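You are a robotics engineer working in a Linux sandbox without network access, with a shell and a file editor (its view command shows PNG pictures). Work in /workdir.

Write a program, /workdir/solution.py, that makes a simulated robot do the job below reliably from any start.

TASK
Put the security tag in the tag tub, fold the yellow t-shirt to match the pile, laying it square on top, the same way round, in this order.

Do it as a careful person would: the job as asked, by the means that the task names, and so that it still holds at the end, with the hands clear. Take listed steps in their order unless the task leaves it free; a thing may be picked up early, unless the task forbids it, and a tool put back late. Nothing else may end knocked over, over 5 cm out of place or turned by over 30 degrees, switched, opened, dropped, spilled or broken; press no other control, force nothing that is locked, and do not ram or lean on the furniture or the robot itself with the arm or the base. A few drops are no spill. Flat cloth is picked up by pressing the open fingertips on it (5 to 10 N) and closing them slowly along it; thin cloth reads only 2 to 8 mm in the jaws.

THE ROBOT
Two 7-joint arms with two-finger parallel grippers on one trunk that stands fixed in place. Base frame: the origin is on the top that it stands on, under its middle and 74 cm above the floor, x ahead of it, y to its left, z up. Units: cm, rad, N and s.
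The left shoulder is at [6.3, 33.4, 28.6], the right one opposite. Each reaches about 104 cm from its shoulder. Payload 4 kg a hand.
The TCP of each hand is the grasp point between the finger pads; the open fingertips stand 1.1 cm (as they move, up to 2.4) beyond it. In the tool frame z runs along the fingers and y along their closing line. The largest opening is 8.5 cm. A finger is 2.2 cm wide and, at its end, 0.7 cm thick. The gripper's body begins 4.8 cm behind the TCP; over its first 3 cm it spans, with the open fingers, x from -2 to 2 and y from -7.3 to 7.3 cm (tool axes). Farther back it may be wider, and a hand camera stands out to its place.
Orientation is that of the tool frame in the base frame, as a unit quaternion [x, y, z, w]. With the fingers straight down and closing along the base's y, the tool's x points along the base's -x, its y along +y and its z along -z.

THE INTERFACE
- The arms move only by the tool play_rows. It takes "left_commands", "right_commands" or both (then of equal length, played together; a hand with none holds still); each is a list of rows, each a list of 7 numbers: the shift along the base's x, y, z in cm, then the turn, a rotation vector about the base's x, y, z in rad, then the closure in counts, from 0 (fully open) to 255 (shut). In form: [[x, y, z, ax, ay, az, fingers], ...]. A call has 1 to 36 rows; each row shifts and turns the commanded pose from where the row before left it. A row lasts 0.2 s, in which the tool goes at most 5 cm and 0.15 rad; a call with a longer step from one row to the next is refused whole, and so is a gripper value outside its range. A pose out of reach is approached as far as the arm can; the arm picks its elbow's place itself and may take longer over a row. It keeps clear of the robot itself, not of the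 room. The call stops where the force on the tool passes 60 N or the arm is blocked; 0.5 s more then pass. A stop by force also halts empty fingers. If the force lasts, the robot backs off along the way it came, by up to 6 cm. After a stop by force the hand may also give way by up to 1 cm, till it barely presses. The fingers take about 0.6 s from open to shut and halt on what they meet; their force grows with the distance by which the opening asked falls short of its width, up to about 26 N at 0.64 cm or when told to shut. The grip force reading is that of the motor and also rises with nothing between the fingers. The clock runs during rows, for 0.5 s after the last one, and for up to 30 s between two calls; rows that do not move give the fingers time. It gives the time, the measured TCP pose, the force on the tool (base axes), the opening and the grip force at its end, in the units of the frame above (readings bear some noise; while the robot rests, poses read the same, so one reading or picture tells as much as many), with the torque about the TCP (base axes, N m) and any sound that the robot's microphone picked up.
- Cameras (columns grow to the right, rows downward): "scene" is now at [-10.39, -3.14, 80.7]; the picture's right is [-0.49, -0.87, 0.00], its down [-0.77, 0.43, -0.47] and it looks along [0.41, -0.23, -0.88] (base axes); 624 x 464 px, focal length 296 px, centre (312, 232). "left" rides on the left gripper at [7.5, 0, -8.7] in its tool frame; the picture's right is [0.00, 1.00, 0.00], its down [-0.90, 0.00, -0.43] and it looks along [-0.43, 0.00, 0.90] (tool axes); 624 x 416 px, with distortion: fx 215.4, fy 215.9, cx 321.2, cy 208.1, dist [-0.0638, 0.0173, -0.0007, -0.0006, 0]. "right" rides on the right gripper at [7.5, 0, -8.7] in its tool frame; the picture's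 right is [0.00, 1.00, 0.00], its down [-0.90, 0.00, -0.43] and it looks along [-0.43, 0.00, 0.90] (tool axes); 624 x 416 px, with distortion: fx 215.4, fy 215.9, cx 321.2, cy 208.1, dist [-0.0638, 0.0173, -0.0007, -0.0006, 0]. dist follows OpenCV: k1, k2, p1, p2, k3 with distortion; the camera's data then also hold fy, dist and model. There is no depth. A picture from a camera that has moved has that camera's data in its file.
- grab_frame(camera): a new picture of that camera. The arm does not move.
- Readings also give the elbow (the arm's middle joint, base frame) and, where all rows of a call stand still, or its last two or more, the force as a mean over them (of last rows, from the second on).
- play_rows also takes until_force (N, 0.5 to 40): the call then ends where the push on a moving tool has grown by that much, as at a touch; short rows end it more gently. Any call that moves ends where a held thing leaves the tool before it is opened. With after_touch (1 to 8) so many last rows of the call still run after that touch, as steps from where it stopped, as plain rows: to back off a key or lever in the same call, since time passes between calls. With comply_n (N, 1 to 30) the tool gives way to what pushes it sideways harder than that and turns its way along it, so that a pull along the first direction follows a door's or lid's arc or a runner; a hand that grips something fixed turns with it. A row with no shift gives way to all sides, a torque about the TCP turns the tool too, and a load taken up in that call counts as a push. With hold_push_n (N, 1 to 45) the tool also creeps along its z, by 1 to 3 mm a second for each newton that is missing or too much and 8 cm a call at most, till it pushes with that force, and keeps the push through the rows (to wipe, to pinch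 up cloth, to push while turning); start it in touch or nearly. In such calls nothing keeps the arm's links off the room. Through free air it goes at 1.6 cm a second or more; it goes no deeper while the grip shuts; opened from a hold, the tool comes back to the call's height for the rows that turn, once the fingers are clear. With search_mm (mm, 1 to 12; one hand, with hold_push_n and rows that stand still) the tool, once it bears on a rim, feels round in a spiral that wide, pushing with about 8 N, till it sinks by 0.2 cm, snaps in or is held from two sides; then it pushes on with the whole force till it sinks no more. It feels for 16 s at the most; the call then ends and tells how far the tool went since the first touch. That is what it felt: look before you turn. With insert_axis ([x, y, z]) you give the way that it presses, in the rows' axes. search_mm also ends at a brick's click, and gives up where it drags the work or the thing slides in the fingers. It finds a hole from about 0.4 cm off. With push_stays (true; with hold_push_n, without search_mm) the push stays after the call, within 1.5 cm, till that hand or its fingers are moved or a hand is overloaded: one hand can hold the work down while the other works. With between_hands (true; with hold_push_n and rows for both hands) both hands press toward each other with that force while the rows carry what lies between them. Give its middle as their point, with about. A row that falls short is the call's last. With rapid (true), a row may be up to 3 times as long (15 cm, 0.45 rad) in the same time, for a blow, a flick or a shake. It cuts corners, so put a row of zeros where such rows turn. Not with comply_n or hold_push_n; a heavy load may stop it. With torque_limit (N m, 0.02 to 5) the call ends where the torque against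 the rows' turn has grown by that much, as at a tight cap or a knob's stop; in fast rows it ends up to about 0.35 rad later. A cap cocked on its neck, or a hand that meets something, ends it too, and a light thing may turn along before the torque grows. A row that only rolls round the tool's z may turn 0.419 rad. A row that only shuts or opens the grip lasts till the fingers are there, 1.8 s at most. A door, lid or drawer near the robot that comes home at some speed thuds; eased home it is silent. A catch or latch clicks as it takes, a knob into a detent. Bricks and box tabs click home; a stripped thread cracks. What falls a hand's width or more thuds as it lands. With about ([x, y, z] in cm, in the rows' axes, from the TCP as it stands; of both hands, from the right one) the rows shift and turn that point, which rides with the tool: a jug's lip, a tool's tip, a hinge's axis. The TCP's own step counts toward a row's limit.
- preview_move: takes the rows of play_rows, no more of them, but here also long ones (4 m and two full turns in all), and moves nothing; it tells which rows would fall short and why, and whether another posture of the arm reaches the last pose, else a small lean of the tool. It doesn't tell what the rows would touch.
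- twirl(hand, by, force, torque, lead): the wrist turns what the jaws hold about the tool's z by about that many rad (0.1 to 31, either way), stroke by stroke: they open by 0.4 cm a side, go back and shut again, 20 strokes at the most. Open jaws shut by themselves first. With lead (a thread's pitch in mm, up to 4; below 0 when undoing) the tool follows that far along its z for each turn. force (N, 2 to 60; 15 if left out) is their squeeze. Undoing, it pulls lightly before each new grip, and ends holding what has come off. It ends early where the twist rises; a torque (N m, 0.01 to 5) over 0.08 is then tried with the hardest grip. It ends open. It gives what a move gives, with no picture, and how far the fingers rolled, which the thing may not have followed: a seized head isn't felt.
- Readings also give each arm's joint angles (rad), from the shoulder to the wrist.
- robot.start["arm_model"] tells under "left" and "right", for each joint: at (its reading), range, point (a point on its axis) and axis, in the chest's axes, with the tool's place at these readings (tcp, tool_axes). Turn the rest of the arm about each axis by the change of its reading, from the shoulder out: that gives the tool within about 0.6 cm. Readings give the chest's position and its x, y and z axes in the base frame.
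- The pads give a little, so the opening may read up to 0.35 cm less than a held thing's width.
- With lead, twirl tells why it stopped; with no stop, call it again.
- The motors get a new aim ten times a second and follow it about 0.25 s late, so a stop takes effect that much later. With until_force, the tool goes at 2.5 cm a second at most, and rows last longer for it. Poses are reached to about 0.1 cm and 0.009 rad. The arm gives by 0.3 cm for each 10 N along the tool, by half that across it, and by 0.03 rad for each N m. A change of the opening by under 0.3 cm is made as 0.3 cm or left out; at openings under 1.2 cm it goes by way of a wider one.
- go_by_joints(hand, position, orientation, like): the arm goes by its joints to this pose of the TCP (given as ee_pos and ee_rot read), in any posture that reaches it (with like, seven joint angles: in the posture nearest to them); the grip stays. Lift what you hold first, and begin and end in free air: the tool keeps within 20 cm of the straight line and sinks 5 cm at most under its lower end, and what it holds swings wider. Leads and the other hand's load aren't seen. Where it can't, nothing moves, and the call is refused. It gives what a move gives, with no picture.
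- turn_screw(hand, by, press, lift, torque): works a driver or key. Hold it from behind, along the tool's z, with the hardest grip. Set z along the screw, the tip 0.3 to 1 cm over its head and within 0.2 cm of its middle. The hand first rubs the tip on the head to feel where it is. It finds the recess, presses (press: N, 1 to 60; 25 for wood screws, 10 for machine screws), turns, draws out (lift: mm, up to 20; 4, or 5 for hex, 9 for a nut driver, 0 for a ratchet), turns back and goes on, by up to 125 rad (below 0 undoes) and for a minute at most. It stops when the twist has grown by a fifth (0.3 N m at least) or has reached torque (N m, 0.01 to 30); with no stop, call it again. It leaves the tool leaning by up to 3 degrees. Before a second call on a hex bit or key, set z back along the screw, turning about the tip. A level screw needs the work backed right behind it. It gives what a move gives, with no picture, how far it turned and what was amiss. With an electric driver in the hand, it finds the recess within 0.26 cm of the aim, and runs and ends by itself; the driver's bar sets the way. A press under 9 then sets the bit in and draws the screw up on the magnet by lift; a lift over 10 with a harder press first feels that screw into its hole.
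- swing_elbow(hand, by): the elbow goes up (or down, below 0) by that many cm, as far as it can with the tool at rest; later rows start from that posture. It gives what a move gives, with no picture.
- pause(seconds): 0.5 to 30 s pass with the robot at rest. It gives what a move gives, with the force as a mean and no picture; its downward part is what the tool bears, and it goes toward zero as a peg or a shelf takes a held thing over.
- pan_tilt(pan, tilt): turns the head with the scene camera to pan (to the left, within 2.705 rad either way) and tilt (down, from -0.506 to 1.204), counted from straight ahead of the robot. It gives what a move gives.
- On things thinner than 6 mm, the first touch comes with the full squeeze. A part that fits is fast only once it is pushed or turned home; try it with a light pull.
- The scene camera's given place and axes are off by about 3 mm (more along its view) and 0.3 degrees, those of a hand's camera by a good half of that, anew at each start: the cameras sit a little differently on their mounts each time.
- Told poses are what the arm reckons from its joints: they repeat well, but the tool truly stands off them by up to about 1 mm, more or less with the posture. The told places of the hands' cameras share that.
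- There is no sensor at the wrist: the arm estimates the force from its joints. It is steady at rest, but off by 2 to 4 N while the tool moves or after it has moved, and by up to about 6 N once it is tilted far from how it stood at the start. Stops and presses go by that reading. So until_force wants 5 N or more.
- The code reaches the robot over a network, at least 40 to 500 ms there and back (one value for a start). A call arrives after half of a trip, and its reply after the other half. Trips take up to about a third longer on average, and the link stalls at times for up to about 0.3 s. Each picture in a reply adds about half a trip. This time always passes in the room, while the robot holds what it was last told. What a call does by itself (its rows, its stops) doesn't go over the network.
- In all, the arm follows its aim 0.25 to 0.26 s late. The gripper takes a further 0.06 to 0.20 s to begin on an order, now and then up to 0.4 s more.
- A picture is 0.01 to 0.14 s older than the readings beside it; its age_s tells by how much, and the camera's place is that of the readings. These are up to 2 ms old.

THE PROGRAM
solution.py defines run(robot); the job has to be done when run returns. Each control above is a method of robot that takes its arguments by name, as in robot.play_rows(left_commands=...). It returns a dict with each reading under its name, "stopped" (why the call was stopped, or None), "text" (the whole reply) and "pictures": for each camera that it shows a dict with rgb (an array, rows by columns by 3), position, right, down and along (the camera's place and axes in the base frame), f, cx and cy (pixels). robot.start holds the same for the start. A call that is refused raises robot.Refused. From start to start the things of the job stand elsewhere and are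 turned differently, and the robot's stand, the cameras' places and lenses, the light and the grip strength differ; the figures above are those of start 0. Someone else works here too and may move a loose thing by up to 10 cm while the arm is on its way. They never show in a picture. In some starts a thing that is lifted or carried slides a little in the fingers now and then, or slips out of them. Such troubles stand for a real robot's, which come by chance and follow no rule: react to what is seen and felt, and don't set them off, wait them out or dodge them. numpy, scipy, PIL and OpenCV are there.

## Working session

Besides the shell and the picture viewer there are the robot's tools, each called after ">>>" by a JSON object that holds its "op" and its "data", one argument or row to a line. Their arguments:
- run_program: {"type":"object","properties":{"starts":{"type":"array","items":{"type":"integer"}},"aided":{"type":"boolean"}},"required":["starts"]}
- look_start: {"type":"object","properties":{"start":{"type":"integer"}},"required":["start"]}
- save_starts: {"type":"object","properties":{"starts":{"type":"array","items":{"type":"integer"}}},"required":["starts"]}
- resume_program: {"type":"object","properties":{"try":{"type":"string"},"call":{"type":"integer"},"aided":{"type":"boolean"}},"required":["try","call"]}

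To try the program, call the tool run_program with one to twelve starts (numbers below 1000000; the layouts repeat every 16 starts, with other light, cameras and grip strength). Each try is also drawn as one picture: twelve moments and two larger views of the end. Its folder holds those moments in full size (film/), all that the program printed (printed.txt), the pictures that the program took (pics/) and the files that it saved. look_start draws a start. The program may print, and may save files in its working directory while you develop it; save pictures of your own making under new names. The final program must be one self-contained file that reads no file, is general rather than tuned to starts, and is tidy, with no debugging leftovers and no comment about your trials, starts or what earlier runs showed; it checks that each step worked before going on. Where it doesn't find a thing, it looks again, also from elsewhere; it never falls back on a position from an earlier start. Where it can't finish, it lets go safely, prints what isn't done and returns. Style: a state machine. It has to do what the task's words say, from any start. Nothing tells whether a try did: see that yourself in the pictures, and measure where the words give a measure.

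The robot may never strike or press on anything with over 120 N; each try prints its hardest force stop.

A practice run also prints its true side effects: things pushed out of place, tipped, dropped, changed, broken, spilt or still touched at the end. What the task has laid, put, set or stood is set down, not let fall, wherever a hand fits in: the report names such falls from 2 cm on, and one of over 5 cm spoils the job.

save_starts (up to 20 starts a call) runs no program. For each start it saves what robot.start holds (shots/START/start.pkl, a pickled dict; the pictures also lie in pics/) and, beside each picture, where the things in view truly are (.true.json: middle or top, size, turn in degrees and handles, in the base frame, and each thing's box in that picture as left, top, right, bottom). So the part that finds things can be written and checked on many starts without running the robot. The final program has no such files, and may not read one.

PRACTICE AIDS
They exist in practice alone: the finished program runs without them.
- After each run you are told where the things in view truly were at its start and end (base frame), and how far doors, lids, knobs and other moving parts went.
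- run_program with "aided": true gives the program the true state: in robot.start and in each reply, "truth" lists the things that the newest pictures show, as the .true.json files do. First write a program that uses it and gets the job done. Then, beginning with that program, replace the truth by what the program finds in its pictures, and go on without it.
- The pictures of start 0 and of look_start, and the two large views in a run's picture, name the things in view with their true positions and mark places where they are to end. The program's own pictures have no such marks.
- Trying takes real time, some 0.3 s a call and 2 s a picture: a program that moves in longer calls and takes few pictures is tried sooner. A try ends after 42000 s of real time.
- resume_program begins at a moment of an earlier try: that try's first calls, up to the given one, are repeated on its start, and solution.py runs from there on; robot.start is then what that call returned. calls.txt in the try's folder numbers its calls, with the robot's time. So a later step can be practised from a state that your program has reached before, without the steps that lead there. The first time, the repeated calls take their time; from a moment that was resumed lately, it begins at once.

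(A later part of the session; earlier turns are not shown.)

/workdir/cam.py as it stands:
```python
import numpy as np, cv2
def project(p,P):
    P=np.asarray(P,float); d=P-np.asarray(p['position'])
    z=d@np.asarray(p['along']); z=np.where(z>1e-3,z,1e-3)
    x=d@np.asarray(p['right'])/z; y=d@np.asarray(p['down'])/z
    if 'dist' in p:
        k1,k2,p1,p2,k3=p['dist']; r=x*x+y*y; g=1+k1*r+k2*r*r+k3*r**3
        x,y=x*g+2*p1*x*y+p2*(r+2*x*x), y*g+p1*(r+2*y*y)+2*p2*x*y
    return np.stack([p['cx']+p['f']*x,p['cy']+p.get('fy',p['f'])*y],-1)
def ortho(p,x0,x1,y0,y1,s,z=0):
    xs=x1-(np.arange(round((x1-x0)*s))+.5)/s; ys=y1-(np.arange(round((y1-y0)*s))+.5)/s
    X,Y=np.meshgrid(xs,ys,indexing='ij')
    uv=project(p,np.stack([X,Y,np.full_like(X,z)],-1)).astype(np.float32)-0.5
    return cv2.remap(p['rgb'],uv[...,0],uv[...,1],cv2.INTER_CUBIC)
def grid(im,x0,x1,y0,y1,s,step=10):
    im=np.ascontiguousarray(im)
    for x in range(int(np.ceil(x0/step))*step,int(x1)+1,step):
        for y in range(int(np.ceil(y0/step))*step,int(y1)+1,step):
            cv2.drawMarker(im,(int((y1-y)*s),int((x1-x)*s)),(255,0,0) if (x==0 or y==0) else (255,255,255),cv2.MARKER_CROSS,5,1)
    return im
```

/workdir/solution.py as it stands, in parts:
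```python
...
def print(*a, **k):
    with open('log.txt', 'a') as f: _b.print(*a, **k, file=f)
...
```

```bash
cd /workdir && ls runs/014_start6 | head -30; tail -5 runs/014_start6/calls.txt | cut -c1-600; for s in 3 7 8 1; do echo "######## $s"; cut -c1-230 runs/014_start$s/log.txt | grep -v '^      \(shirt\|pile\|secur\|tag\)' | tail -42; done
```

```text
calls.txt
film
film.png
log.txt
p003_survey.pkl
p005_survey.pkl
p008_take_tag.pkl
p013_place_tag.pkl
pics
printed.txt
solution.py
10 18.6 s play_rows
11 20.9 s play_rows
12 24.0 s play_rows
13 24.2 s grab_frame
14 25.5 s play_rows
######## 3
#4 t=8.0 real=3   l [34.0,54.9,30.0] 180 [0,0] F1 w8.5 q[-1.3,0.2,-0.7,1.7,0.1,1.3,0.6] n1
#5 t=None real=2 grab_frame left
#6 t=9.4 real=3   l [34.0,54.9,30.0] 180 [0,0] F1 w8.5 q[-1.3,0.2,-0.7,1.7,0.1,1.3,0.6] n2
#7 t=10.2 real=2   r [33.9,-54.9,30.1] 180 [0,0] F1 w8.5 q[-0.3,0.1,0.4,1.7,-0.0,1.3,0.7] n1
#8 t=None real=2 grab_frame right
#9 t=11.6 real=3   r [33.9,-54.9,30.1] 180 [0,0] F1 w8.5 q[-0.3,0.1,0.4,1.7,-0.0,1.3,0.7] n2
== take_tag
#10 t=16.9 real=15   r [5.8,13.0,13.3] 345 [-16,4] F2 w5.04 q[0.9,0.6,-0.7,1.7,0.1,0.9,1.3] n22
#11 t=None real=3 grab_frame right
#12 t=19.1 real=6   r [4.3,13.4,0.6] 346 [-16,4] F2 w5.04 q[1.0,0.8,-0.6,1.8,0.2,0.5,1.3] n5
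#13 t=21.9 real=10   r [4.4,13.5,0.7] 346 [-16,4] F3 w2.2 q[1.0,0.8,-0.6,1.8,0.2,0.5,1.3] n5
#14 t=23.4 real=7   r [5.2,13.2,15.2] 346 [-16,4] F2 w2.2 q[0.9,0.6,-0.7,1.7,0.1,0.9,1.3] n4
== place_tag
#15 t=26.7 real=15   r [17.3,21.3,17.1] 239 [0,0] F1 w2.2 q[1.3,0.7,-0.0,1.3,0.0,1.2,-0.4] n13
#16 t=None real=2 grab_frame right
#17 t=28.5 real=7   r [18.0,21.3,4.1] 239 [0,0] F1 w2.2 q[1.3,0.8,-0.0,1.4,0.0,0.9,-0.3] n4
#18 t=30.7 real=10   r [18.0,21.3,1.7] 239 [0,0] F1 w2.2 q[1.3,0.9,-0.0,1.4,0.0,0.8,-0.3] n7 ERR0.8
      TEXT stopped in row 7 (right hand): the force on the tool changed by as much as was asked; the commanded pose now lies on the row's line, as far along as the tool got t: 30.7 | left_ee_pos: [34.01, 54.91, 32.36] | left_ee_ro
#19 t=33.4 real=9   r [17.9,21.3,10.1] 239 [0,0] F1 w3.64 q[1.3,0.7,-0.0,1.4,0.0,1.0,-0.3] n7
== check_tag
#20 t=34.8 real=4   r [18.0,21.0,19.0] 208 [0,0] F2 w3.64 q[1.4,0.7,0.1,1.2,-0.1,1.3,-0.8] n4
#21 t=None real=3 grab_frame right
#22 t=39.9 real=15   r [33.9,-55.2,30.0] 180 [0,0] F1 w3.64 q[0.4,0.2,1.3,1.7,-0.2,1.4,1.0] n19
#23 t=44.7 real=15 go_by_joints  r [34.0,-55.0,30.0] 180 [0,0] F1 w3.64 q[-0.8,0.1,-0.2,1.7,0.0,1.3,0.6]
      TEXT None t: 44.7 | left_ee_pos: [34.01, 54.91, 32.36] | left_ee_rot: [1.0, -0.003, 0.002, 0.001] | left_force: [0.0, 0.5, 0.6] | left_ft_torque: [-0.06, 0.03, 0.13] | left_grip_width: 8.5 | left_finger_force: 0.1 | left_joi
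== plan_lane
#24 t=46.1 real=4   r [22.0,-52.3,33.1] 179 [0,0] F1 w3.64 q[-1.0,-0.2,-0.1,1.8,-0.0,1.4,0.9] n3
#25 t=None real=3 grab_frame right
#26 t=48.6 real=7   r [33.8,-55.1,30.0] 180 [0,0] F2 w3.64 q[-0.8,0.1,-0.2,1.7,0.0,1.3,0.6] n4
== take_sleeve
#27 t=None real=2 grab_frame scene
#28 t=52.3 real=11   r [25.6,-2.5,18.1] 224 [0,0] F1 w3.64 q[0.3,0.4,-1.0,1.9,0.4,1.0,-0.7] n13
#29 t=54.7 real=50   r [25.8,-2.4,1.0] 224 [0,0] F2 w5.0 q[0.6,0.7,-0.6,2.1,0.8,0.6,-1.0] n5
#30 t=57.2 real=120   r [25.8,-2.5,0.2] 224 [0,0] F2 w0.28 q[0.6,0.7,-0.6,2.1,0.8,0.5,-1.0] n9
== take_other_sleeve
lane -8.067362773762113 29.0 edge 63.999999999999716 shifts [array([ 0.37594022, -0.08000262]), array([ 0.60659222, -0.13340798])] turn -34.47061633648116
#31 t=63.0 real=220   r [30.1,4.9,49.6] 190 [0,2] F2 w0.24 q[0.9,0.4,-0.1,0.7,0.1,2.0,-0.9] n17
#32 t=None real=11 grab_frame scene
#33 t=68.5 real=263   r [39.7,-57.0,49.9] 190 [0,0] F1 w0.24 q[-0.6,0.3,-0.0,0.8,-0.0,2.1,0.8] n36 ERR34.8
      TEXT None t: 68.5 | left_ee_pos: [34.01, 54.9, 32.36] | left_ee_rot: [1.0, -0.003, 0.002, 0.001] | left_force: [-0.1, 0.4, 0.7] | left_ft_torque: [-0.03, 0.03, 0.16] | left_grip_width: 8.5 | left_finger_force: 0.0 | left_joi
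take_other_sleeve: a hand stopped 35.4 cm short
Not done: the shirt does not lie neatly folded on the pile.
######## 7
#9 t=16.1 real=8   l [34.1,55.0,29.9] 180 [0,0] F1 w4.99 q[-0.4,0.1,0.3,1.7,-0.0,1.3,0.7] n10 r [34.1,-55.0,30.0] 180 [0,0] F2 w8.51 q[-0.1,0.1,0.6,1.7,-0.1,1.3,0.8] n10
#10 t=17.3 real=3 pan_tilt 
#11 t=None real=2 grab_frame scene
#12 t=18.9 real=4   l [34.1,55.0,29.9] 180 [0,0] F1 w4.99 q[-0.4,0.1,0.3,1.7,-0.0,1.3,0.7] n1
#13 t=None real=3 grab_frame left
#14 t=20.6 real=3   l [34.1,55.0,29.9] 180 [0,0] F1 w4.99 q[-0.4,0.1,0.3,1.7,-0.0,1.3,0.7] n2
== take_tag
#15 t=23.8 real=10   l [22.3,49.7,13.3] 250 [-2,-6] F1 w4.99 q[-0.5,0.1,0.4,2.3,-0.1,0.8,-0.2] n11
#16 t=None real=3 grab_frame left
== survey
#17 t=27.0 real=8   l [34.1,55.0,30.0] 180 [0,0] F2 w4.99 q[-0.4,0.1,0.3,1.7,-0.0,1.3,0.7] n10 r [34.1,-55.0,30.0] 180 [0,0] F2 w8.51 q[-0.1,0.1,0.6,1.7,-0.1,1.3,0.8] n10
#18 t=28.1 real=3 pan_tilt 
#19 t=None real=2 grab_frame scene
#20 t=29.6 real=4   l [34.1,55.0,30.0] 180 [0,0] F3 w4.99 q[-0.4,0.1,0.3,1.7,-0.0,1.3,0.7] n1
#21 t=None real=2 grab_frame left
#22 t=31.1 real=4   l [34.1,55.0,30.0] 180 [0,0] F3 w4.99 q[-0.4,0.1,0.3,1.7,-0.0,1.3,0.7] n2
== take_tag
#23 t=34.5 real=9   l [22.3,49.7,13.4] 250 [-2,-6] F1 w4.99 q[-0.5,0.1,0.4,2.3,-0.1,0.8,-0.2] n11
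#24 t=None real=3 grab_frame left
== survey
#25 t=37.6 real=9   l [34.1,55.1,29.9] 180 [0,0] F2 w4.99 q[-0.5,0.1,0.2,1.7,-0.0,1.3,0.7] n10 r [34.1,-55.0,30.0] 180 [0,0] F2 w8.51 q[-0.1,0.1,0.6,1.7,-0.1,1.3,0.8] n10
#26 t=38.8 real=3 pan_tilt 
#27 t=None real=2 grab_frame scene
#28 t=40.2 real=3   l [34.0,55.1,29.9] 180 [0,0] F2 w4.99 q[-0.5,0.1,0.2,1.7,-0.0,1.3,0.7] n1
#29 t=None real=2 grab_frame left
#30 t=41.8 real=4   l [34.0,55.1,29.9] 180 [0,0] F2 w4.99 q[-0.5,0.1,0.2,1.7,-0.0,1.3,0.7] n2
== take_tag
#31 t=45.1 real=10   l [22.3,49.6,13.4] 250 [-2,-6] F1 w4.99 q[-0.5,0.1,0.4,2.3,-0.1,0.8,-0.2] n11
#32 t=None real=3 grab_frame left
== survey
#33 t=48.2 real=10   l [34.1,55.0,30.0] 180 [0,0] F2 w4.99 q[-0.5,0.1,0.2,1.7,-0.0,1.3,0.7] n10 r [34.1,-55.0,30.0] 180 [0,0] F2 w8.51 q[-0.1,0.1,0.6,1.7,-0.1,1.3,0.8] n10
#34 t=49.4 real=4 pan_tilt 
#35 t=None real=2 grab_frame scene
#36 t=50.8 real=4   l [34.1,55.0,30.0] 180 [0,0] F2 w4.99 q[-0.5,0.1,0.2,1.7,-0.0,1.3,0.7] n1
#37 t=None real=2 grab_frame left
#38 t=52.4 real=4   l [34.1,55.0,30.0] 180 [0,0] F2 w4.99 q[-0.5,0.1,0.2,1.7,-0.0,1.3,0.7] n2
== take_tag
#39 t=55.5 real=9   l [22.3,49.6,13.4] 250 [-2,-6] F1 w4.99 q[-0.5,0.1,0.4,2.3,-0.1,0.8,-0.2] n11
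#40 t=None real=3 grab_frame left
survey: no success in 5 tries
Not done: the tag is not in the tub.
Not done: the shirt does not lie neatly folded on the pile.
######## 8
PARAMS {}
== survey
#1 t=5.3 real=15   l [33.9,55.0,29.9] 180 [0,0] F1 w8.53 q[-0.6,0.1,0.1,1.7,-0.0,1.3,0.7] n23 r [33.9,-55.1,29.9] 180 [0,0] F2 w8.53 q[-0.9,0.1,-0.2,1.7,0.0,1.3,0.6] n23
#2 t=6.5 real=5 pan_tilt 
#3 t=None real=2 grab_frame scene
#4 t=8.0 real=3   l [33.9,55.0,29.9] 180 [0,0] F2 w8.53 q[-0.6,0.1,0.1,1.7,-0.0,1.3,0.7] n1
#5 t=None real=2 grab_frame left
#6 t=9.5 real=4   l [33.9,55.0,29.9] 180 [0,0] F2 w8.53 q[-0.6,0.1,0.1,1.7,-0.0,1.3,0.7] n2
== take_tag
#7 t=14.1 real=13   l [34.3,-12.9,13.4] 70 [0,0] F3 w4.99 q[0.7,0.8,-0.6,1.4,0.5,1.2,0.6] n18
#8 t=None real=3 grab_frame left
#9 t=16.3 real=5   l [34.1,-12.5,0.2] 76 [0,0] F3 w4.99 q[0.7,0.9,-0.5,1.5,0.5,0.9,0.4] n5
#10 t=18.4 real=7   l [34.1,-12.5,0.2] 76 [0,0] F3 w2.2 q[0.7,0.9,-0.5,1.5,0.5,0.9,0.4] n5
#11 t=20.6 real=8   l [34.1,-12.5,14.8] 76 [0,0] F3 w2.2 q[0.7,0.7,-0.6,1.4,0.4,1.2,0.5] n4
== place_tag
#12 t=24.7 real=18   l [10.0,-19.4,16.9] 180 [-8,0] F2 w2.2 q[1.3,0.6,-0.2,1.4,-0.0,1.2,-1.5] n13
#13 t=None real=2 grab_frame left
#14 t=29.5 real=17   l [10.0,-19.5,3.9] 45 [-6,-6] F2 w2.2 q[1.0,0.9,-0.7,1.6,0.6,0.8,0.4] n18
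#15 t=31.9 real=10   l [10.0,-19.4,1.0] 45 [-6,-6] F4 w2.2 q[1.0,0.9,-0.7,1.7,0.7,0.7,0.4] n7
      TEXT stopped in row 7 (left hand): the force on the tool changed by as much as was asked; the commanded pose now lies on the row's line, as far along as the tool got t: 31.9 | left_ee_pos: [10.24, -19.18, 3.37] | left_ee_rot
#16 t=34.2 real=7   l [10.4,-19.0,9.3] 45 [-6,-6] F2 w3.6 q[0.9,0.8,-0.8,1.6,0.6,0.9,0.5] n7
== check_tag
#17 t=35.9 real=5   l [10.4,-19.1,12.2] 76 [-7,-4] F2 w3.6 q[1.0,0.7,-0.7,1.5,0.4,1.0,0.1] n13 ERR6.9
      TEXT None t: 35.9 | left_ee_pos: [10.66, -18.91, 14.57] | left_ee_rot: [-0.613, 0.787, 0.007, -0.068] | left_force: [0.3, 1.8, 0.2] | left_ft_torque: [-0.36, 0.06, -0.09] | left_grip_width: 3.6 | left_finger_force: 0.1 | lef
check_tag: a hand stopped 6.8 cm short
Not done: the tag is not in the tub.
Not done: the shirt does not lie neatly folded on the pile.
######## 1
#33 t=82.6 real=10   l [10.8,13.9,20.1] 190 [0,0] F1 w0.0 q[-0.7,-0.9,-0.9,2.3,-0.6,1.5,-0.1] n11
#34 t=87.7 real=15   l [30.0,-12.6,49.5] 190 [6,-10] F1 w0.0 q[-1.7,-0.6,-1.8,0.6,-0.9,2.1,-0.9] n18
#35 t=91.2 real=11   l [30.0,17.5,22.5] 190 [0,0] F0 w0.0 q[-1.4,-0.2,-1.7,2.0,-0.2,1.1,-0.4] n14
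#36 t=None real=2 grab_frame scene
#37 t=95.1 real=10   r [30.0,-15.1,16.1] 270 [0,0] F3 w8.51 q[-0.1,0.2,-0.8,2.1,0.2,0.9,0.7] n11
#38 t=96.5 real=5   r [29.9,-15.2,0.9] 270 [0,0] F3 w5.04 q[0.3,0.6,-0.4,2.3,0.7,0.4,0.2] n4
#39 t=99.7 real=10   r [30.0,-15.1,0.1] 270 [0,0] F2 w0.0 q[0.4,0.6,-0.4,2.3,0.7,0.3,0.2] n9
== spread
#40 t=104.2 real=14   l [39.8,20.4,33.5] 100 [0,0] F1 w0.0 q[-2.0,-0.2,-2.0,1.5,-0.2,1.5,1.3] n19 r [39.7,-19.6,40.0] 270 [0,0] F1 w0.0 q[-0.2,0.2,-0.8,1.3,0.1,1.7,1.1] n19
#41 t=109.2 real=17   l [16.8,14.4,1.5] 100 [-2,8] F2 w0.0 q[-1.7,-0.6,-2.5,2.4,-0.6,0.4,1.1] n16 r [16.7,-13.6,1.6] 270 [-2,-6] F2 w0.0 q[0.6,0.6,-0.6,2.4,0.8,0.5,-0.4] n16
#42 t=111.4 real=7   l [16.8,16.0,10.4] 100 [-2,8] F1 w2.75 q[-1.3,-0.3,-2.2,2.4,-0.3,0.7,0.8] n7 r [16.7,-15.1,10.3] 270 [-2,-6] F1 w2.64 q[0.2,0.3,-1.0,2.4,0.4,0.7,0.0] n7
#43 t=115.7 real=11   l [34.1,55.0,30.0] 180 [0,0] F1 w2.75 q[-1.7,0.6,-1.6,1.6,0.6,1.5,-0.0] n13 r [34.1,-54.9,30.1] 180 [0,0] F3 w2.68 q[-0.8,0.1,-0.2,1.7,0.0,1.4,0.6] n13
#44 t=120.0 real=12 go_by_joints  l [34.0,55.0,30.0] 180 [0,0] F1 w2.75 q[-0.9,0.1,-0.3,1.7,0.0,1.3,0.6]
      TEXT None t: 120.0 | left_ee_pos: [34.02, 54.95, 32.4] | left_ee_rot: [1.0, 0.001, 0.0, 0.0] | left_force: [-1.4, 0.1, -0.3] | left_ft_torque: [0.09, -0.17, -0.07] | left_grip_width: 2.75 | left_finger_force: 0.0 | left_join
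== take_hem
#45 t=None real=2 grab_frame scene
#46 t=124.8 real=12   l [36.3,14.6,0.9] 90 [0,0] F1 w4.96 q[0.2,0.7,-0.5,2.1,0.6,0.5,0.4] n13 r [36.4,-13.6,0.8] 270 [0,0] F3 w5.07 q[0.3,0.7,-0.4,2.1,0.6,0.5,0.4] n13
#47 t=127.3 real=7   l [36.3,14.6,0.1] 90 [0,0] F1 w0.0 q[0.2,0.7,-0.4,2.2,0.7,0.4,0.4] n9 r [36.5,-13.7,0.1] 270 [0,0] F2 w0.0 q[0.3,0.7,-0.4,2.1,0.6,0.5,0.4] n9
== lay_flat
#48 t=132.0 real=16   l [41.3,14.6,44.0] 90 [0,0] F0 w0.0 q[-0.0,0.3,-0.8,1.1,0.2,1.8,0.9] n20 r [41.3,-13.7,44.0] 270 [0,0] F4 w0.0 q[0.0,0.3,-0.7,1.1,0.2,1.8,0.9] n20
#49 t=138.7 real=22   l [12.2,14.7,2.0] 90 [-22,0] F1 w0.0 q[0.3,0.7,-0.6,2.4,0.2,0.4,0.5] n30 r [12.3,-13.7,1.9] 270 [-20,0] F3 w0.0 q[0.4,0.6,-0.6,2.4,0.2,0.4,0.5] n30
#50 t=140.8 real=5   l [12.2,14.8,10.9] 90 [-22,0] F1 w2.68 q[0.0,0.4,-0.9,2.4,0.0,0.8,0.6] n7 r [12.3,-13.9,10.9] 270 [-20,0] F1 w2.72 q[0.1,0.4,-0.9,2.3,-0.0,0.7,0.6] n7
#51 t=144.5 real=9   l [34.0,55.1,29.9] 180 [0,0] F1 w2.68 q[-1.0,0.1,-0.4,1.7,0.0,1.3,0.6] n14 r [34.1,-55.0,30.0] 180 [0,0] F2 w2.68 q[-0.8,0.1,-0.1,1.7,0.0,1.3,0.6] n14
== fold_sides
#52 t=None real=2 grab_frame scene
#53 t=148.2 real=8   l [28.1,18.7,1.0] 180 [0,0] F0 w4.08 q[0.4,0.5,-0.2,2.4,0.5,0.2,-1.1] n12 r [28.3,-17.8,1.0] 180 [0,0] F3 w3.91 q[0.4,0.5,-0.2,2.4,0.5,0.2,-1.1] n12
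#54 t=151.4 real=6   l [28.1,18.7,0.1] 180 [0,0] F1 w0.0 q[0.4,0.6,-0.2,2.4,0.5,0.2,-1.1] n9 r [28.3,-17.8,0.1] 180 [0,0] F3 w0.0 q[0.5,0.6,-0.2,2.4,0.5,0.2,-1.1] n9
#55 t=152.7 real=3   l [30.2,20.0,2.0] 180 [0,0] F1 w0.0 q[0.3,0.5,-0.3,2.4,0.5,0.3,-1.0] n3 r [30.3,-19.0,2.1] 180 [0,0] F3 w0.0 q[0.3,0.5,-0.3,2.4,0.5,0.3,-1.0] n3
#56 t=155.8 real=8   l [32.3,-0.5,1.9] 180 [0,25] F1 w0.0 q[0.9,0.9,-0.3,1.5,0.5,1.2,-1.4] n11 r [30.4,-19.1,2.0] 180 [-4,22] F3 w0.0 q[-0.5,0.7,-0.8,2.4,0.5,0.2,-0.6] n11
#57 t=158.6 real=7   l [32.2,-1.7,10.7] 180 [0,25] F1 w2.75 q[0.9,0.8,-0.3,1.4,0.4,1.4,-1.3] n7
#58 t=163.0 real=9   l [34.1,55.0,29.9] 180 [0,0] F1 w2.75 q[-0.4,0.1,0.3,1.7,-0.0,1.3,0.7] n15
#59 t=166.5 real=8   r [32.3,1.5,1.9] 180 [0,-25] F1 w0.0 q[0.9,0.9,-0.4,1.4,0.5,1.3,-1.4] n13
#60 t=168.7 real=4   r [32.3,2.7,10.9] 180 [0,-25] F2 w2.72 q[0.9,0.8,-0.4,1.4,0.4,1.4,-1.4] n7
#61 t=173.3 real=8   r [34.2,-54.8,30.0] 180 [0,0] F3 w2.72 q[-0.4,0.1,0.2,1.7,-0.0,1.3,0.7] n16
== fetch_pile
#62 t=175.2 real=5   l [10.6,52.0,33.0] 207 [1,0] F1 w2.75 q[-0.6,-0.4,0.5,2.0,0.2,1.5,0.6] n6
#63 t=None real=2 grab_frame left
#64 t=181.5 real=16   l [-3.8,55.7,0.1] 346 [15,-3] F1 w5.97 q[-1.7,0.7,0.7,2.3,-1.0,0.7,0.3] n23
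#65 t=186.2 real=26   l [16.9,50.6,0.4] 346 [34,-10] F8 w6.04 q[-1.8,0.8,0.1,2.5,-1.2,0.6,0.2] n24 ERR5.2
      TEXT None t: 186.2 | left_ee_pos: [15.52, 51.05, 2.39] | left_ee_rot: [0.114, 0.946, -0.052, 0.3] | left_force: [-3.8, 1.9, 6.9] | left_ft_torque: [-0.21, -0.21, -0.06] | left_grip_width: 6.04 | left_finger_force: 0.7 | left
fetch_pile: a hand stopped 3.3 cm short
Not done: the shirt does not lie neatly folded on the pile.
```

```bash
cd /workdir && for s in 0 2; do echo "######## $s"; cut -c1-250 runs/014_start$s/log.txt | grep -v '^      \(shirt\)' | head -120; done | head -150
```

```text
######## 0
      security tag [39.6, -46.8, 1.1] 13.0 tilt 0
      tag tub [27.6, -39.1, 2.5] 2.0 tilt 0
PARAMS {}
== survey
#1 t=5.6 real=17   l [34.0,55.0,30.0] 180 [0,0] F1 w8.51 q[-0.2,0.1,0.6,1.7,-0.1,1.3,0.8] n23 r [33.9,-55.0,30.0] 180 [0,0] F2 w8.51 q[-0.4,0.1,0.4,1.7,-0.0,1.3,0.7] n23
      pile [26.8, 25.7]174 [26.6, 26.8]175 [26.0, 26.5]172
#2 t=7.2 real=6 pan_tilt 
#3 t=None real=3 grab_frame scene
== take_tag
#4 t=10.3 real=8   r [40.1,-47.9,13.4] 193 [0,0] F1 w5.05 q[-0.2,0.3,0.2,2.0,-0.1,0.8,0.7] n5
#5 t=None real=3 grab_frame right
#6 t=13.0 real=7   r [39.5,-46.7,0.3] 193 [0,0] F1 w5.02 q[-0.3,0.6,0.1,2.1,-0.2,0.4,0.8] n5
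#7 t=15.5 real=10   r [39.5,-46.7,0.3] 193 [0,0] F1 w2.21 q[-0.3,0.6,0.1,2.1,-0.2,0.4,0.8] n5
      security tag [39.6, -46.7, 1.1] 14.0 tilt 0
#8 t=17.9 real=11   r [39.5,-46.7,14.9] 193 [0,0] F1 w2.21 q[-0.2,0.3,0.2,2.0,-0.1,0.9,0.7] n4
      security tag [39.6, -46.7, 15.5] 14.0 tilt 3
== place_tag
#9 t=20.5 real=11   r [27.7,-40.0,17.0] 180 [0,0] F1 w2.21 q[-0.1,-0.0,0.2,2.3,0.0,0.9,0.3] n4
      security tag [27.9, -40.0, 17.6] 0.0 tilt 3
#10 t=None real=4 grab_frame right
      security tag [27.9, -40.0, 17.5] 0.0 tilt 3
#11 t=22.8 real=9   r [27.0,-39.0,4.0] 181 [-8,0] F1 w2.21 q[-0.1,0.4,0.2,2.4,-0.1,0.4,0.4] n4
      security tag [27.3, -39.0, 4.4] 1.0 tilt 12
#12 t=25.1 real=11   r [27.0,-39.0,1.5] 181 [-8,0] F1 w2.21 q[-0.1,0.5,0.1,2.4,-0.1,0.3,0.4] n7 ERR0.7
      TEXT stopped in row 7 (right hand): the force on the tool changed by as much as was asked; the commanded pose now lies on the row's line, as far along as the tool got t: 25.1 | left_ee_pos: [34.03, 54.99, 32.37] | left_ee_rot: [1.0, -0.002, -0.
      security tag [27.3, -39.0, 2.0] 1.0 tilt 10
#13 t=28.1 real=11   r [27.5,-39.1,9.9] 181 [-8,0] F1 w3.63 q[-0.1,0.2,0.2,2.3,-0.0,0.7,0.3] n7
      security tag [27.0, -39.0, 1.5] 1.0 tilt 0
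== check_tag
#14 t=29.6 real=6   r [27.3,-39.1,19.1] 180 [0,0] F2 w3.63 q[-0.1,-0.1,0.2,2.3,0.0,1.0,0.3] n3
#15 t=None real=3 grab_frame right
#16 t=33.1 real=9   r [34.1,-55.0,30.0] 180 [0,0] F1 w3.63 q[-0.3,0.1,0.5,1.7,-0.1,1.3,0.7] n6
== plan_lane
#17 t=36.1 real=9   l [26.1,24.8,33.0] 180 [0,0] F1 w8.51 q[0.2,-0.2,-0.1,1.9,-0.0,1.5,-0.3] n7
#18 t=None real=3 grab_frame left
#19 t=39.3 real=7   l [34.0,55.2,29.9] 180 [0,0] F1 w8.51 q[-0.2,0.1,0.6,1.7,-0.1,1.4,0.8] n8
== take_sleeve
#20 t=None real=3 grab_frame scene
#21 t=44.8 real=14   l [8.4,-19.2,17.9] 216 [-10,-6] F3 w8.51 q[1.1,0.6,-0.5,1.5,0.1,1.0,-2.2] n18
#22 t=46.7 real=19   l [8.3,-19.3,1.1] 215 [-10,-6] F1 w4.95 q[1.2,0.8,-0.4,1.7,0.2,0.6,-2.2] n5
#23 t=49.4 real=131   l [8.4,-19.2,0.4] 216 [-10,-6] F4 w0.49 q[1.2,0.8,-0.4,1.7,0.2,0.6,-2.2] n9
== take_other_sleeve
lane -7.269363040267695 41.0 edge 45.19999999999978 shifts [array([-0.6271475 ,  1.16232615]), array([-0.3633191 ,  0.94630743])] turn -40.87999040348538
#24 t=54.7 real=247   l [30.0,-20.3,49.5] 175 [6,-20] F4 w0.43 q[0.9,0.5,-0.6,0.6,0.3,1.7,-1.2] n18
#25 t=None real=13 grab_frame scene
#26 t=60.6 real=301   l [61.9,25.0,45.0] 175 [12,0] F1 w4.03 q[-0.0,0.6,-0.5,0.6,0.3,1.8,-0.2] n19
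#27 t=64.3 real=10   l [34.0,55.0,30.0] 180 [0,0] F2 w4.03 q[-0.9,0.1,-0.3,1.7,0.0,1.3,0.6] n10
#28 t=69.3 real=14   l [8.4,-19.1,20.0] 175 [-10,0] F1 w0.0 q[-1.2,-0.8,-2.1,1.3,-0.8,1.5,-0.8] n18
#29 t=74.6 real=17   l [30.0,-20.2,49.4] 175 [6,-20] F2 w0.0 q[-1.7,-0.6,-2.0,0.6,-0.8,1.8,-0.7] n18
#30 t=78.5 real=13   l [29.9,9.8,22.4] 175 [0,0] F1 w0.0 q[-1.4,-0.3,-1.8,1.9,-0.4,1.2,-0.2] n14
#31 t=None real=2 grab_frame scene
#32 t=83.0 real=12   r [30.1,-22.7,16.0] 270 [0,0] F1 w3.63 q[0.3,0.1,-0.1,2.2,0.0,0.8,1.2] n11
#33 t=84.7 real=5   r [30.0,-22.7,0.9] 270 [0,0] F1 w4.95 q[0.4,0.5,-0.1,2.4,0.1,0.2,1.0] n4
#34 t=88.1 real=12   r [30.0,-22.8,0.2] 270 [0,0] F0 w0.0 q[0.4,0.5,-0.0,2.5,0.1,0.1,1.0] n9
== spread
#35 t=92.8 real=15   l [42.5,12.8,33.4] 85 [0,0] F1 w0.0 q[-2.1,-0.4,-2.2,1.4,-0.3,1.5,1.5] n19 r [42.6,-27.3,40.1] 270 [0,0] F2 w0.0 q[0.2,0.1,0.0,1.3,-0.0,1.7,1.4] n19
#36 t=96.9 real=15   l [19.5,6.8,1.4] 85 [0,0] F1 w0.0 q[-1.7,-0.6,-2.6,2.3,-0.7,0.4,1.4] n16 r [19.5,-21.3,1.5] 270 [-10,-10] F1 w0.0 q[0.6,0.5,-0.1,2.4,0.2,0.4,0.7] n16
#37 t=99.2 real=8   l [19.5,8.3,10.3] 85 [0,0] F2 w2.67 q[-1.5,-0.3,-2.4,2.3,-0.4,0.7,1.1] n7 r [19.6,-22.9,10.4] 270 [-10,-10] F2 w2.67 q[0.5,0.2,-0.2,2.4,0.1,0.8,0.8] n7
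#38 t=103.2 real=11   l [34.0,55.0,29.9] 180 [0,0] F0 w2.67 q[-1.7,0.4,-1.5,1.6,0.4,1.5,0.2] n14 r [34.1,-55.0,30.1] 180 [0,0] F2 w2.67 q[-0.2,0.1,0.5,1.7,-0.1,1.3,0.7] n14
#39 t=107.4 real=10 go_by_joints  l [34.0,55.0,30.0] 180 [0,0] F1 w2.67 q[-0.9,0.1,-0.3,1.7,0.0,1.3,0.6]
      TEXT None t: 107.4 | left_ee_pos: [34.01, 55.0, 32.4] | left_ee_rot: [1.0, -0.001, 0.0, 0.002] | left_force: [-1.1, 0.0, 0.8] | left_ft_torque: [0.08, -0.12, -0.05] | left_grip_width: 2.67 | left_finger_force: 0.1 | left_joint angles: [-0.915, 
== take_hem
#40 t=None real=3 grab_frame scene
#41 t=111.8 real=9   l [39.2,6.7,0.8] 90 [0,0] F2 w5.02 q[0.3,0.8,-0.5,1.9,0.6,0.6,0.3] n14 r [39.2,-21.2,0.9] 270 [0,0] F1 w5.02 q[0.3,0.6,-0.0,2.2,0.0,0.4,1.2] n14
#42 t=114.5 real=7   l [39.2,6.8,0.1] 90 [0,0] F1 w0.0 q[0.3,0.8,-0.5,1.9,0.7,0.6,0.3] n9 r [39.2,-21.3,0.1] 270 [0,0] F1 w0.0 q[0.3,0.6,-0.0,2.2,0.0,0.4,1.2] n9
== lay_flat
#43 t=119.3 real=18   l [44.1,6.9,43.9] 90 [0,0] F1 w0.0 q[0.2,0.5,-0.8,0.8,0.4,1.9,0.7] n20 r [44.1,-21.3,43.9] 270 [0,0] F2 w0.0 q[0.3,0.2,0.0,1.1,-0.0,1.8,1.3] n20
#44 t=126.4 real=23   l [15.1,6.9,1.9] 90 [-20,0] F4 w0.0 q[0.4,0.7,-0.7,2.2,0.3,0.5,0.3] n30 r [15.1,-21.3,2.0] 270 [-24,-4] F0 w0.0 q[0.5,0.6,-0.1,2.4,-0.3,0.5,1.3] n30
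#45 t=128.8 real=8   l [15.0,7.1,10.8] 90 [-19,0] F2 w2.67 q[0.3,0.5,-0.9,2.2,0.1,0.8,0.4] n7 r [15.1,-21.6,10.8] 270 [-24,-4] F1 w2.67 q[0.5,0.3,-0.0,2.4,-0.2,0.9,1.2] n7
#46 t=133.2 real=10   l [34.0,54.9,30.0] 180 [0,0] F2 w2.67 q[-0.9,0.1,-0.2,1.7,0.0,1.3,0.6] n14 r [34.1,-54.9,30.1] 180 [0,0] F2 w2.67 q[-0.2,0.1,0.6,1.7,-0.1,1.4,0.8] n14
== fold_sides
#47 t=None real=3 grab_frame scene
#48 t=138.1 real=10   l [31.1,11.1,0.9] 180 [0,0] F2 w3.89 q[0.4,0.6,-0.4,2.2,0.6,0.4,-1.3] n13 r [31.1,-25.2,1.0] 180 [0,0] F1 w4.03 q[0.4,0.5,0.1,2.5,-0.2,0.2,-0.1] n13
#49 t=141.4 real=10   l [31.1,11.1,0.1] 180 [0,0] F1 w0.0 q[0.4,0.6,-0.4,2.2,0.6,0.4,-1.3] n9 r [31.1,-25.3,0.1] 180 [0,0] F2 w0.0 q[0.3,0.5,0.1,2.5,-0.2,0.1,-0.1] n9
      pile [26.8, 25.7]174 [26.5, 26.8]175 [26.0, 26.5]172
#50 t=143.8 real=8   l [33.1,12.3,1.9] 180 [0,0] F1 w0.0 q[0.3,0.6,-0.4,2.2,0.6,0.5,-1.2] n3 r [33.1,-26.6,2.0] 180 [0,0] F2 w0.0 q[0.3,0.5,0.1,2.4,-0.2,0.3,-0.0] n3
#51 t=147.6 real=14   l [35.1,-8.2,2.0] 180 [0,25] F1 w0.0 q[0.9,1.1,-0.4,1.1,0.5,1.4,-1.4] n11 r [33.1,-26.5,2.0] 180 [0,22] F2 w0.0 q[-0.6,0.7,-0.5,2.4,-0.3,0.2,0.5] n11
#52 t=150.6 real=8   l [35.0,-9.3,10.6] 180 [0,25] F2 w2.67 q[0.9,1.0,-0.4,1.0,0.5,1.6,-1.3] n7
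#53 t=155.6 real=15   l [34.0,54.9,29.9] 180 [0,0] F2 w2.67 q[-0.5,0.1,0.2,1.7,-0.0,1.3,0.7] n17
#54 t=159.3 real=9   r [35.1,-6.0,1.9] 180 [0,-25] F0 w0.0 q[1.0,0.8,0.1,1.7,0.2,1.0,-1.1] n13
#55 t=161.8 real=6   r [35.1,-4.8,10.8] 180 [0,-25] F2 w2.77 q[1.0,0.7,0.1,1.6,0.2,1.2,-1.0] n7
#56 t=166.3 real=9   r [34.2,-54.8,30.0] 180 [0,0] F2 w2.77 q[0.0,0.1,0.8,1.7,-0.1,1.3,0.8] n14
== fetch_pile
#57 t=169.3 real=6   l [27.3,25.7,32.9] 180 [0,0] F1 w2.67 q[-0.2,-0.2,-0.4,1.9,-0.1,1.5,-0.2] n7
#58 t=None real=2 grab_frame left
#59 t=173.2 real=6   l [34.1,54.9,30.0] 180 [0,0] F1 w2.67 q[-0.5,0.1,0.2,1.7,-0.0,1.3,0.7] n8
== take_shoulders
#60 t=None real=2 grab_frame scene
#61 t=178.2 real=11   l [39.1,1.9,15.0] 270 [0,-18] F2 w2.67 q[0.7,0.4,0.2,1.9,-0.5,0.7,-1.8] n13 r [39.2,-16.4,15.0] 270 [0,26] F1 w2.77 q[0.2,0.3,0.2,2.1,-0.7,0.8,2.1] n13
#62 t=180.8 real=7   l [39.0,-2.3,0.9] 270 [0,-18] F2 w6.2 q[0.6,0.7,-0.0,2.0,-0.7,0.4,-1.6] n4 r [39.2,-12.1,1.1] 270 [0,26] F2 w6.17 q[0.1,0.7,-0.1,2.2,-1.2,0.4,2.5] n4
#63 t=183.5 real=7   l [39.1,-2.2,0.3] 270 [0,-18] F1 w0.0 q[0.6,0.7,-0.0,2.0,-0.7,0.3,-1.6] n9 r [39.3,-12.5,0.5] 270 [0,26] F0 w0.0 q[0.1,0.7,-0.1,2.2,-1.2,0.4,2.6] n9
== hang
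#64 t=187.8 real=17   l [31.1,-2.0,46.9] 270 [0,-28] F2 w0.0 q[0.7,0.0,0.0,1.4,-0.4,1.5,-2.2] n17 r [31.3,-12.5,46.9] 270 [0,36] F1 w0.0 q[0.0,-0.1,0.0,1.6,-0.6,1.6,1.5] n17
== lay_on_pile
#65 t=191.9 real=14   l [20.7,31.6,47.3] 265 [-2,-28] F3 w0.0 q[0.4,-0.4,0.7,1.6,-0.3,2.0,-1.4] n16 r [20.0,21.2,47.3] 265 [3,36] F1 w0.0 q[0.7,0.2,-0.6,1.3,0.0,1.1,0.2] n16
#66 t=195.6 real=12   l [38.3,30.2,27.7] 266 [-2,-28] F2 w0.0 q[0.4,0.2,0.9,1.8,-0.6,1.5,-0.8] n14 r [37.5,19.8,27.7] 265 [3,36] F1 w0.0 q[0.4,0.5,-0.6,1.6,-0.1,0.6,0.6] n14
#67 t=199.3 real=13   l [19.9,31.7,9.0] 266 [-10,-32] F2 w0.0 q[-0.0,0.5,0.9,2.5,-0.7,1.1,0.1] n14 r [19.2,21.2,9.0] 265 [3,36] F2 w0.0 q[1.0,0.6,-0.3,2.1,-0.1,-0.1,0.3] n14
#68 t=202.4 real=8   l [17.5,31.9,17.7] 265 [-10,-32] F2 w2.67 q[0.3,0.2,1.2,2.4,-0.3,1.3,-0.3] n7 r [16.8,21.5,17.8] 265 [3,36] F0 w2.67 q[1.1,0.4,-0.2,2.0,-0.1,0.1,0.3] n7
#69 t=203.7 real=4   l [18.0,37.9,23.9] 265 [-10,-32] F2 w2.67 q[0.2,0.1,1.2,2.2,-0.2,1.5,-0.3] n2 r [16.4,15.5,23.8] 265 [3,36] F3 w2.67 q[0.9,0.2,-0.4,2.1,-0.2,0.3,0.4] n2
#70 t=209.0 real=14   r [34.2,-54.7,30.0] 180 [0,0] F2 w2.67 q[-0.0,0.1,0.7,1.7,-0.1,1.3,0.8] n18
== inspect
#71 t=212.0 real=10   l [27.4,25.8,35.9] 180 [0,0] F2 w2.67 q[0.8,-0.2,0.3,1.8,0.1,1.6,-0.5] n11
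#72 t=None real=3 grab_frame left
== return_pile
== finish
#73 t=216.2 real=12   l [34.1,55.0,29.9] 180 [0,0] F0 w2.67 q[0.3,0.2,1.1,1.7,-0.2,1.4,0.9] n8 r [34.2,-54.8,30.0] 180 [0,0] F2 w2.67 q[-0.0,0.1,0.7,1.7,-0.1,1.4,0.8] n8
######## 2
      security tag [2.0, 23.0, 1.1] -79.0 tilt 0
      tag tub [19.3, 26.7, 2.5] 119.0 tilt 0
PARAMS {}
== survey
#1 t=5.2 real=16   l [34.1,55.0,29.9] 180 [0,0] F1 w8.51 q[-0.1,0.1,0.7,1.7,-0.1,1.4,0.8] n23 r [34.0,-55.1,30.0] 180 [0,0] F2 w8.51 q[0.1,0.1,0.9,1.7,-0.1,1.4,0.8] n23
      pile [25.8, -51.8]-14 [25.9, -53.1]-13 [26.5, -52.5]-16
#2 t=6.4 real=4 pan_tilt 
#3 t=None real=2 grab_frame scene
#4 t=7.6 real=4   l [34.1,55.0,29.9] 180 [0,0] F1 w8.51 q[-0.1,0.1,0.7,1.7,-0.1,1.4,0.8] n1
#5 t=None real=3 grab_frame left
#6 t=8.9 real=3   l [34.1,55.0,29.9] 180 [0,0] F1 w8.51 q[-0.1,0.1,0.7,1.7,-0.1,1.4,0.8] n2
#7 t=9.7 real=2   r [34.0,-55.1,30.0] 180 [0,0] F2 w8.51 q[0.1,0.1,0.8,1.7,-0.1,1.4,0.8] n1
#8 t=None real=2 grab_frame right
#9 t=10.9 real=4   r [34.0,-55.1,30.0] 180 [0,0] F2 w8.51 q[0.1,0.1,0.8,1.7,-0.1,1.4,0.8] n2
== take_tag
#10 t=16.4 real=17   r [3.3,20.0,12.3] 282 [-20,30] F1 w4.97 q[1.0,0.6,-0.5,2.0,-0.8,0.2,1.2] n22
#11 t=None real=3 grab_frame right
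#12 t=18.6 real=7   r [1.7,23.4,1.5] 280 [-18,38] F2 w4.97 q[0.8,1.1,-0.9,2.1,-0.5,-0.5,1.2] n5
#13 t=20.2 real=7   r [1.8,23.7,1.7] 280 [-18,39] F12 w0.0 q[0.8,1.1,-0.9,2.1,-0.5,-0.5,1.2] n5 ERR0.8
      TEXT None t: 20.2 | left_ee_pos: [34.07, 55.0, 32.32] | left_ee_rot: [1.0, 0.001, -0.001, 0.001] | left_force: [0.7, -0.1, -0.7] | left_mean force: [0.69, -0.23, -0.48] | left_ft_torque: [0.2, 0.11, 0.13] | left_grip_width: 8.51 | left_finger_f
      security tag [1.0, 22.1, 1.0] -47.0 tilt 0
#14 t=23.5 real=11   r [1.8,23.4,16.0] 280 [-20,38] F1 w5.0 q[0.8,0.6,-0.8,2.1,-0.8,0.0,1.1] n7
      security tag [1.0, 22.1, 1.1] -47.0 tilt 0
== survey
#15 t=28.4 real=17   l [34.1,55.0,29.9] 180 [0,0] F1 w8.51 q[-0.1,0.1,0.7,1.7,-0.1,1.4,0.8] n21 r [33.9,-55.1,30.0] 180 [0,0] F2 w5.0 q[-0.3,0.1,0.4,1.7,-0.0,1.4,0.7] n21
#16 t=29.5 real=4 pan_tilt 
#17 t=None real=3 grab_frame scene
#18 t=30.7 real=3   l [34.1,55.0,29.9] 180 [0,0] F1 w8.51 q[-0.1,0.1,0.7,1.7,-0.1,1.4,0.8] n1
#19 t=None real=2 grab_frame left
#20 t=31.9 real=4   l [34.1,55.0,29.9] 180 [0,0] F1 w8.51 q[-0.1,0.1,0.7,1.7,-0.1,1.4,0.8] n2
#21 t=32.8 real=2   r [33.9,-55.1,30.0] 180 [0,0] F2 w5.0 q[-0.3,0.1,0.4,1.7,-0.0,1.4,0.7] n1
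#22 t=None real=2 grab_frame right
#23 t=34.0 real=3   r [33.9,-55.1,30.0] 180 [0,0] F2 w5.0 q[-0.3,0.1,0.4,1.7,-0.0,1.4,0.7] n2
#24 t=36.4 real=8   l [32.1,15.0,29.9] 180 [0,0] F1 w8.51 q[0.5,0.0,-0.1,1.8,0.0,1.3,-0.6] n9
#25 t=None real=3 grab_frame left
#26 t=40.0 real=10   l [34.2,54.9,29.9] 180 [0,0] F1 w8.51 q[-0.1,0.1,0.6,1.7,-0.1,1.3,0.8] n10
#27 t=42.6 real=7   r [31.9,-15.0,30.0] 180 [0,0] F1 w5.0 q[0.3,0.0,-0.3,1.8,0.0,1.3,-0.6] n9
#28 t=None real=3 grab_frame right
#29 t=46.2 real=10   r [33.9,-54.9,30.0] 180 [0,0] F1 w5.0 q[-0.3,0.1,0.4,1.7,-0.0,1.3,0.7] n10
== take_tag
#30 t=51.5 real=17   r [3.1,20.1,12.6] 315 [-22,22] F1 w5.0 q[0.9,0.6,-0.6,1.9,-0.2,0.4,1.2] n22
#31 t=None real=3 grab_frame right
```

```bash
cd /workdir && grep -l preview dev/*.py runs/*/solution.py | head; grep -rh -i "preview\|short" runs/00*/log.txt runs/00*/printed.txt 2>/dev/null | cut -c1-500 | sort | uniq -c | sort -rn | head -20; python - <<'EOF'
import pickle
s=pickle.load(open('shots/0/start.pkl','rb'))
for j in s['arm_model']['left']['joints'] if 'joints' in s['arm_model']['left'] else s['arm_model']['left']: print(j)
EOF
```

```text
at
range
point
axis
slides
tcp
tool_axes
```

```bash
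cd /workdir && cat mont.py ov.py crop.py; ls runs/014_start7/pics runs/014_start2/pics; python mont.py 2 1 runs/014_start7/pics/$(ls runs/014_start7/pics | grep png | sed -n 4p) runs/014_start7/pics/$(ls runs/014_start7/pics | grep png | sed -n 5p) runs/014_start2/pics/*011*png runs/014_start2/pics/*031*png 2>&1 | tail -2
```

```text
import sys,cv2,numpy as np
def mont(files,out,cols=2,scale=1.0,label=True):
    ims=[]
    for f in files:
        im=cv2.imread(f)
        if im is None: print('missing',f); continue
        if scale!=1: im=cv2.resize(im,None,fx=scale,fy=scale,interpolation=cv2.INTER_AREA if scale<1 else cv2.INTER_CUBIC)
        if label: cv2.putText(im,'/'.join(f.split('/')[-2:])[-28:-4],(4,14),0,0.45,(0,0,255),1)
        ims.append(im)
    H=max(i.shape[0] for i in ims);W=max(i.shape[1] for i in ims)
    rows=(len(ims)+cols-1)//cols
    o=np.zeros((rows*H,cols*W,3),np.uint8)
    for k,i in enumerate(ims): o[k//cols*H:k//cols*H+i.shape[0],k%cols*W:k%cols*W+i.shape[1]]=i
    cv2.imwrite(out,o)
if __name__=='__main__':
    mont(sys.argv[3:],'/workdir/v/m.png',int(sys.argv[1]),float(sys.argv[2]))
import sys,pickle,numpy as np,cv2
from cam import *
# usage: ov.py x0 x1 y0 y1 scale z cols files...
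x0,x1,y0,y1,s,z=map(float,sys.argv[1:7]); cols=int(sys.argv[7])
ims=[]
for f in sys.argv[8:]:
    p=pickle.load(open(f,'rb'))
    im=grid(ortho(p,x0,x1,y0,y1,s,z),x0,x1,y0,y1,s,5 if s>7 else 10)[:,:,::-1].copy()
    for t in (p.get('truth') or []):
        if 'own_corners' in t:
            for i,c in enumerate(t['own_corners']+[t['neck']]):
                q=(int((y1-c[1])*s),int((x1-c[0])*s)); cv2.circle(im,q,2,(255,0,0),-1); cv2.putText(im,str(i),q,0,.5,(255,0,0),1)
    cv2.putText(im,'/'.join(f.split('/')[-2:])[:-4],(4,14),0,0.45,(0,0,255),1)
    ims.append(im)
while len(ims)%cols: ims.append(ims[0]*0)
cv2.imwrite('v/m.png',np.vstack([np.hstack(ims[i:i+cols]) for i in range(0,len(ims),cols)]))
import sys,pickle,numpy as np,cv2
from cam import *
# usage: crop.py x y z half_cm size cols files...
P=np.array(list(map(float,sys.argv[1:4]))); half=float(sys.argv[4]); size=int(sys.argv[5]); cols=int(sys.argv[6]); ims=[]
for f in sys.argv[7:]:
    p=pickle.load(open(f,'rb')); c=project(p,P); r=half*p['f']/np.linalg.norm(P-p['position'])
    M=np.array([[size/2/r,0,size/2-c[0]*size/2/r],[0,size/2/r,size/2-c[1]*size/2/r]])
    im=cv2.warpAffine(p['rgb'][:,:,::-1],M,(size,size),flags=cv2.INTER_CUBIC)
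    for t in (p.get('truth') or []):
        if 'own_corners' in t:
            for i,q in enumerate(t['own_corners']+[t['neck']]):
                q=project(p,q)-.5; q=tuple(int(x) for x in M@[*q,1]); cv2.circle(im,q,2,(255,0,0),-1); cv2.putText(im,str(i),q,0,.5,(255,0,0),1)
    cv2.putText(im,'/'.join(f.split('/')[-2:])[:-4],(4,14),0,0.45,(0,0,255),1); ims.append(im)
while len(ims)%cols: ims.append(ims[0]*0)
cv2.imwrite('v/m.png',np.vstack([np.hstack(ims[i:i+cols]) for i in range(0,len(ims),cols)]))
runs/014_start2/pics:
000_left.json
000_left.png
000_right.json
000_right.png
000_scene.json
000_scene.png
004_scene.json
004_scene.png
006_left.json
006_left.png
009_right.json
009_right.png
013_right.json
013_right.png
021_scene.json
021_scene.png
023_left.json
023_left.png
026_right.json
026_right.png
030_left.json
030_left.png
034_right.json
034_right.png
038_right.json
038_right.png

runs/014_start7/pics:
000_left.json
000_left.png
000_right.json
000_right.png
000_scene.json
000_scene.png
004_scene.json
004_scene.png
006_left.json
006_left.png
010_left.json
010_left.png
013_scene.json
013_scene.png
015_left.json
015_left.png
019_left.json
019_left.png
022_scene.json
022_scene.png
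024_left.json
024_left.png
028_left.json
028_left.png
031_scene.json
031_scene.png
033_left.json
033_left.png
037_left.json
037_left.png
040_scene.json
040_scene.png
042_left.json
042_left.png
046_left.json
046_left.png
missing runs/014_start2/pics/*011*png
missing runs/014_start2/pics/*031*png
```

```bash
cd /workdir && python mont.py 2 1 runs/014_start7/pics/004_scene.png runs/014_start7/pics/006_left.png runs/014_start2/pics/013_right.png runs/014_start2/pics/038_right.png; python - <<'EOF'
import pickle
s=pickle.load(open('shots/0/start.pkl','rb'))
m=s['arm_model']['left']
print(m['range']); print(m['point']); print(m['axis'])
EOF
```

```text
[[-3.05433, 3.05433], [-2.19911, 2.19911], [-3.05433, 3.05433], [0.03491, 2.53073], [-3.05433, 3.05433], [-2.04204, 2.04204], [-3.05433, 3.05433]]
[[6.0, 33.0, -12.83], [6.32, 33.43, 0.0], [15.88, 27.16, 17.68], [24.59, 19.95, 35.42], [38.57, 4.67, 37.9], [45.9, -2.88, 39.12], [45.89, -2.89, 22.38]]
[[0.0, 0.0, -1.0], [0.5943, 0.8042, 0.0], [0.4362, -0.3224, 0.8401], [0.7211, 0.6837, -0.112], [0.6929, -0.7118, 0.1155], [0.7165, 0.6975, 0.0002], [0.0003, 0.0, -1.0]]
```

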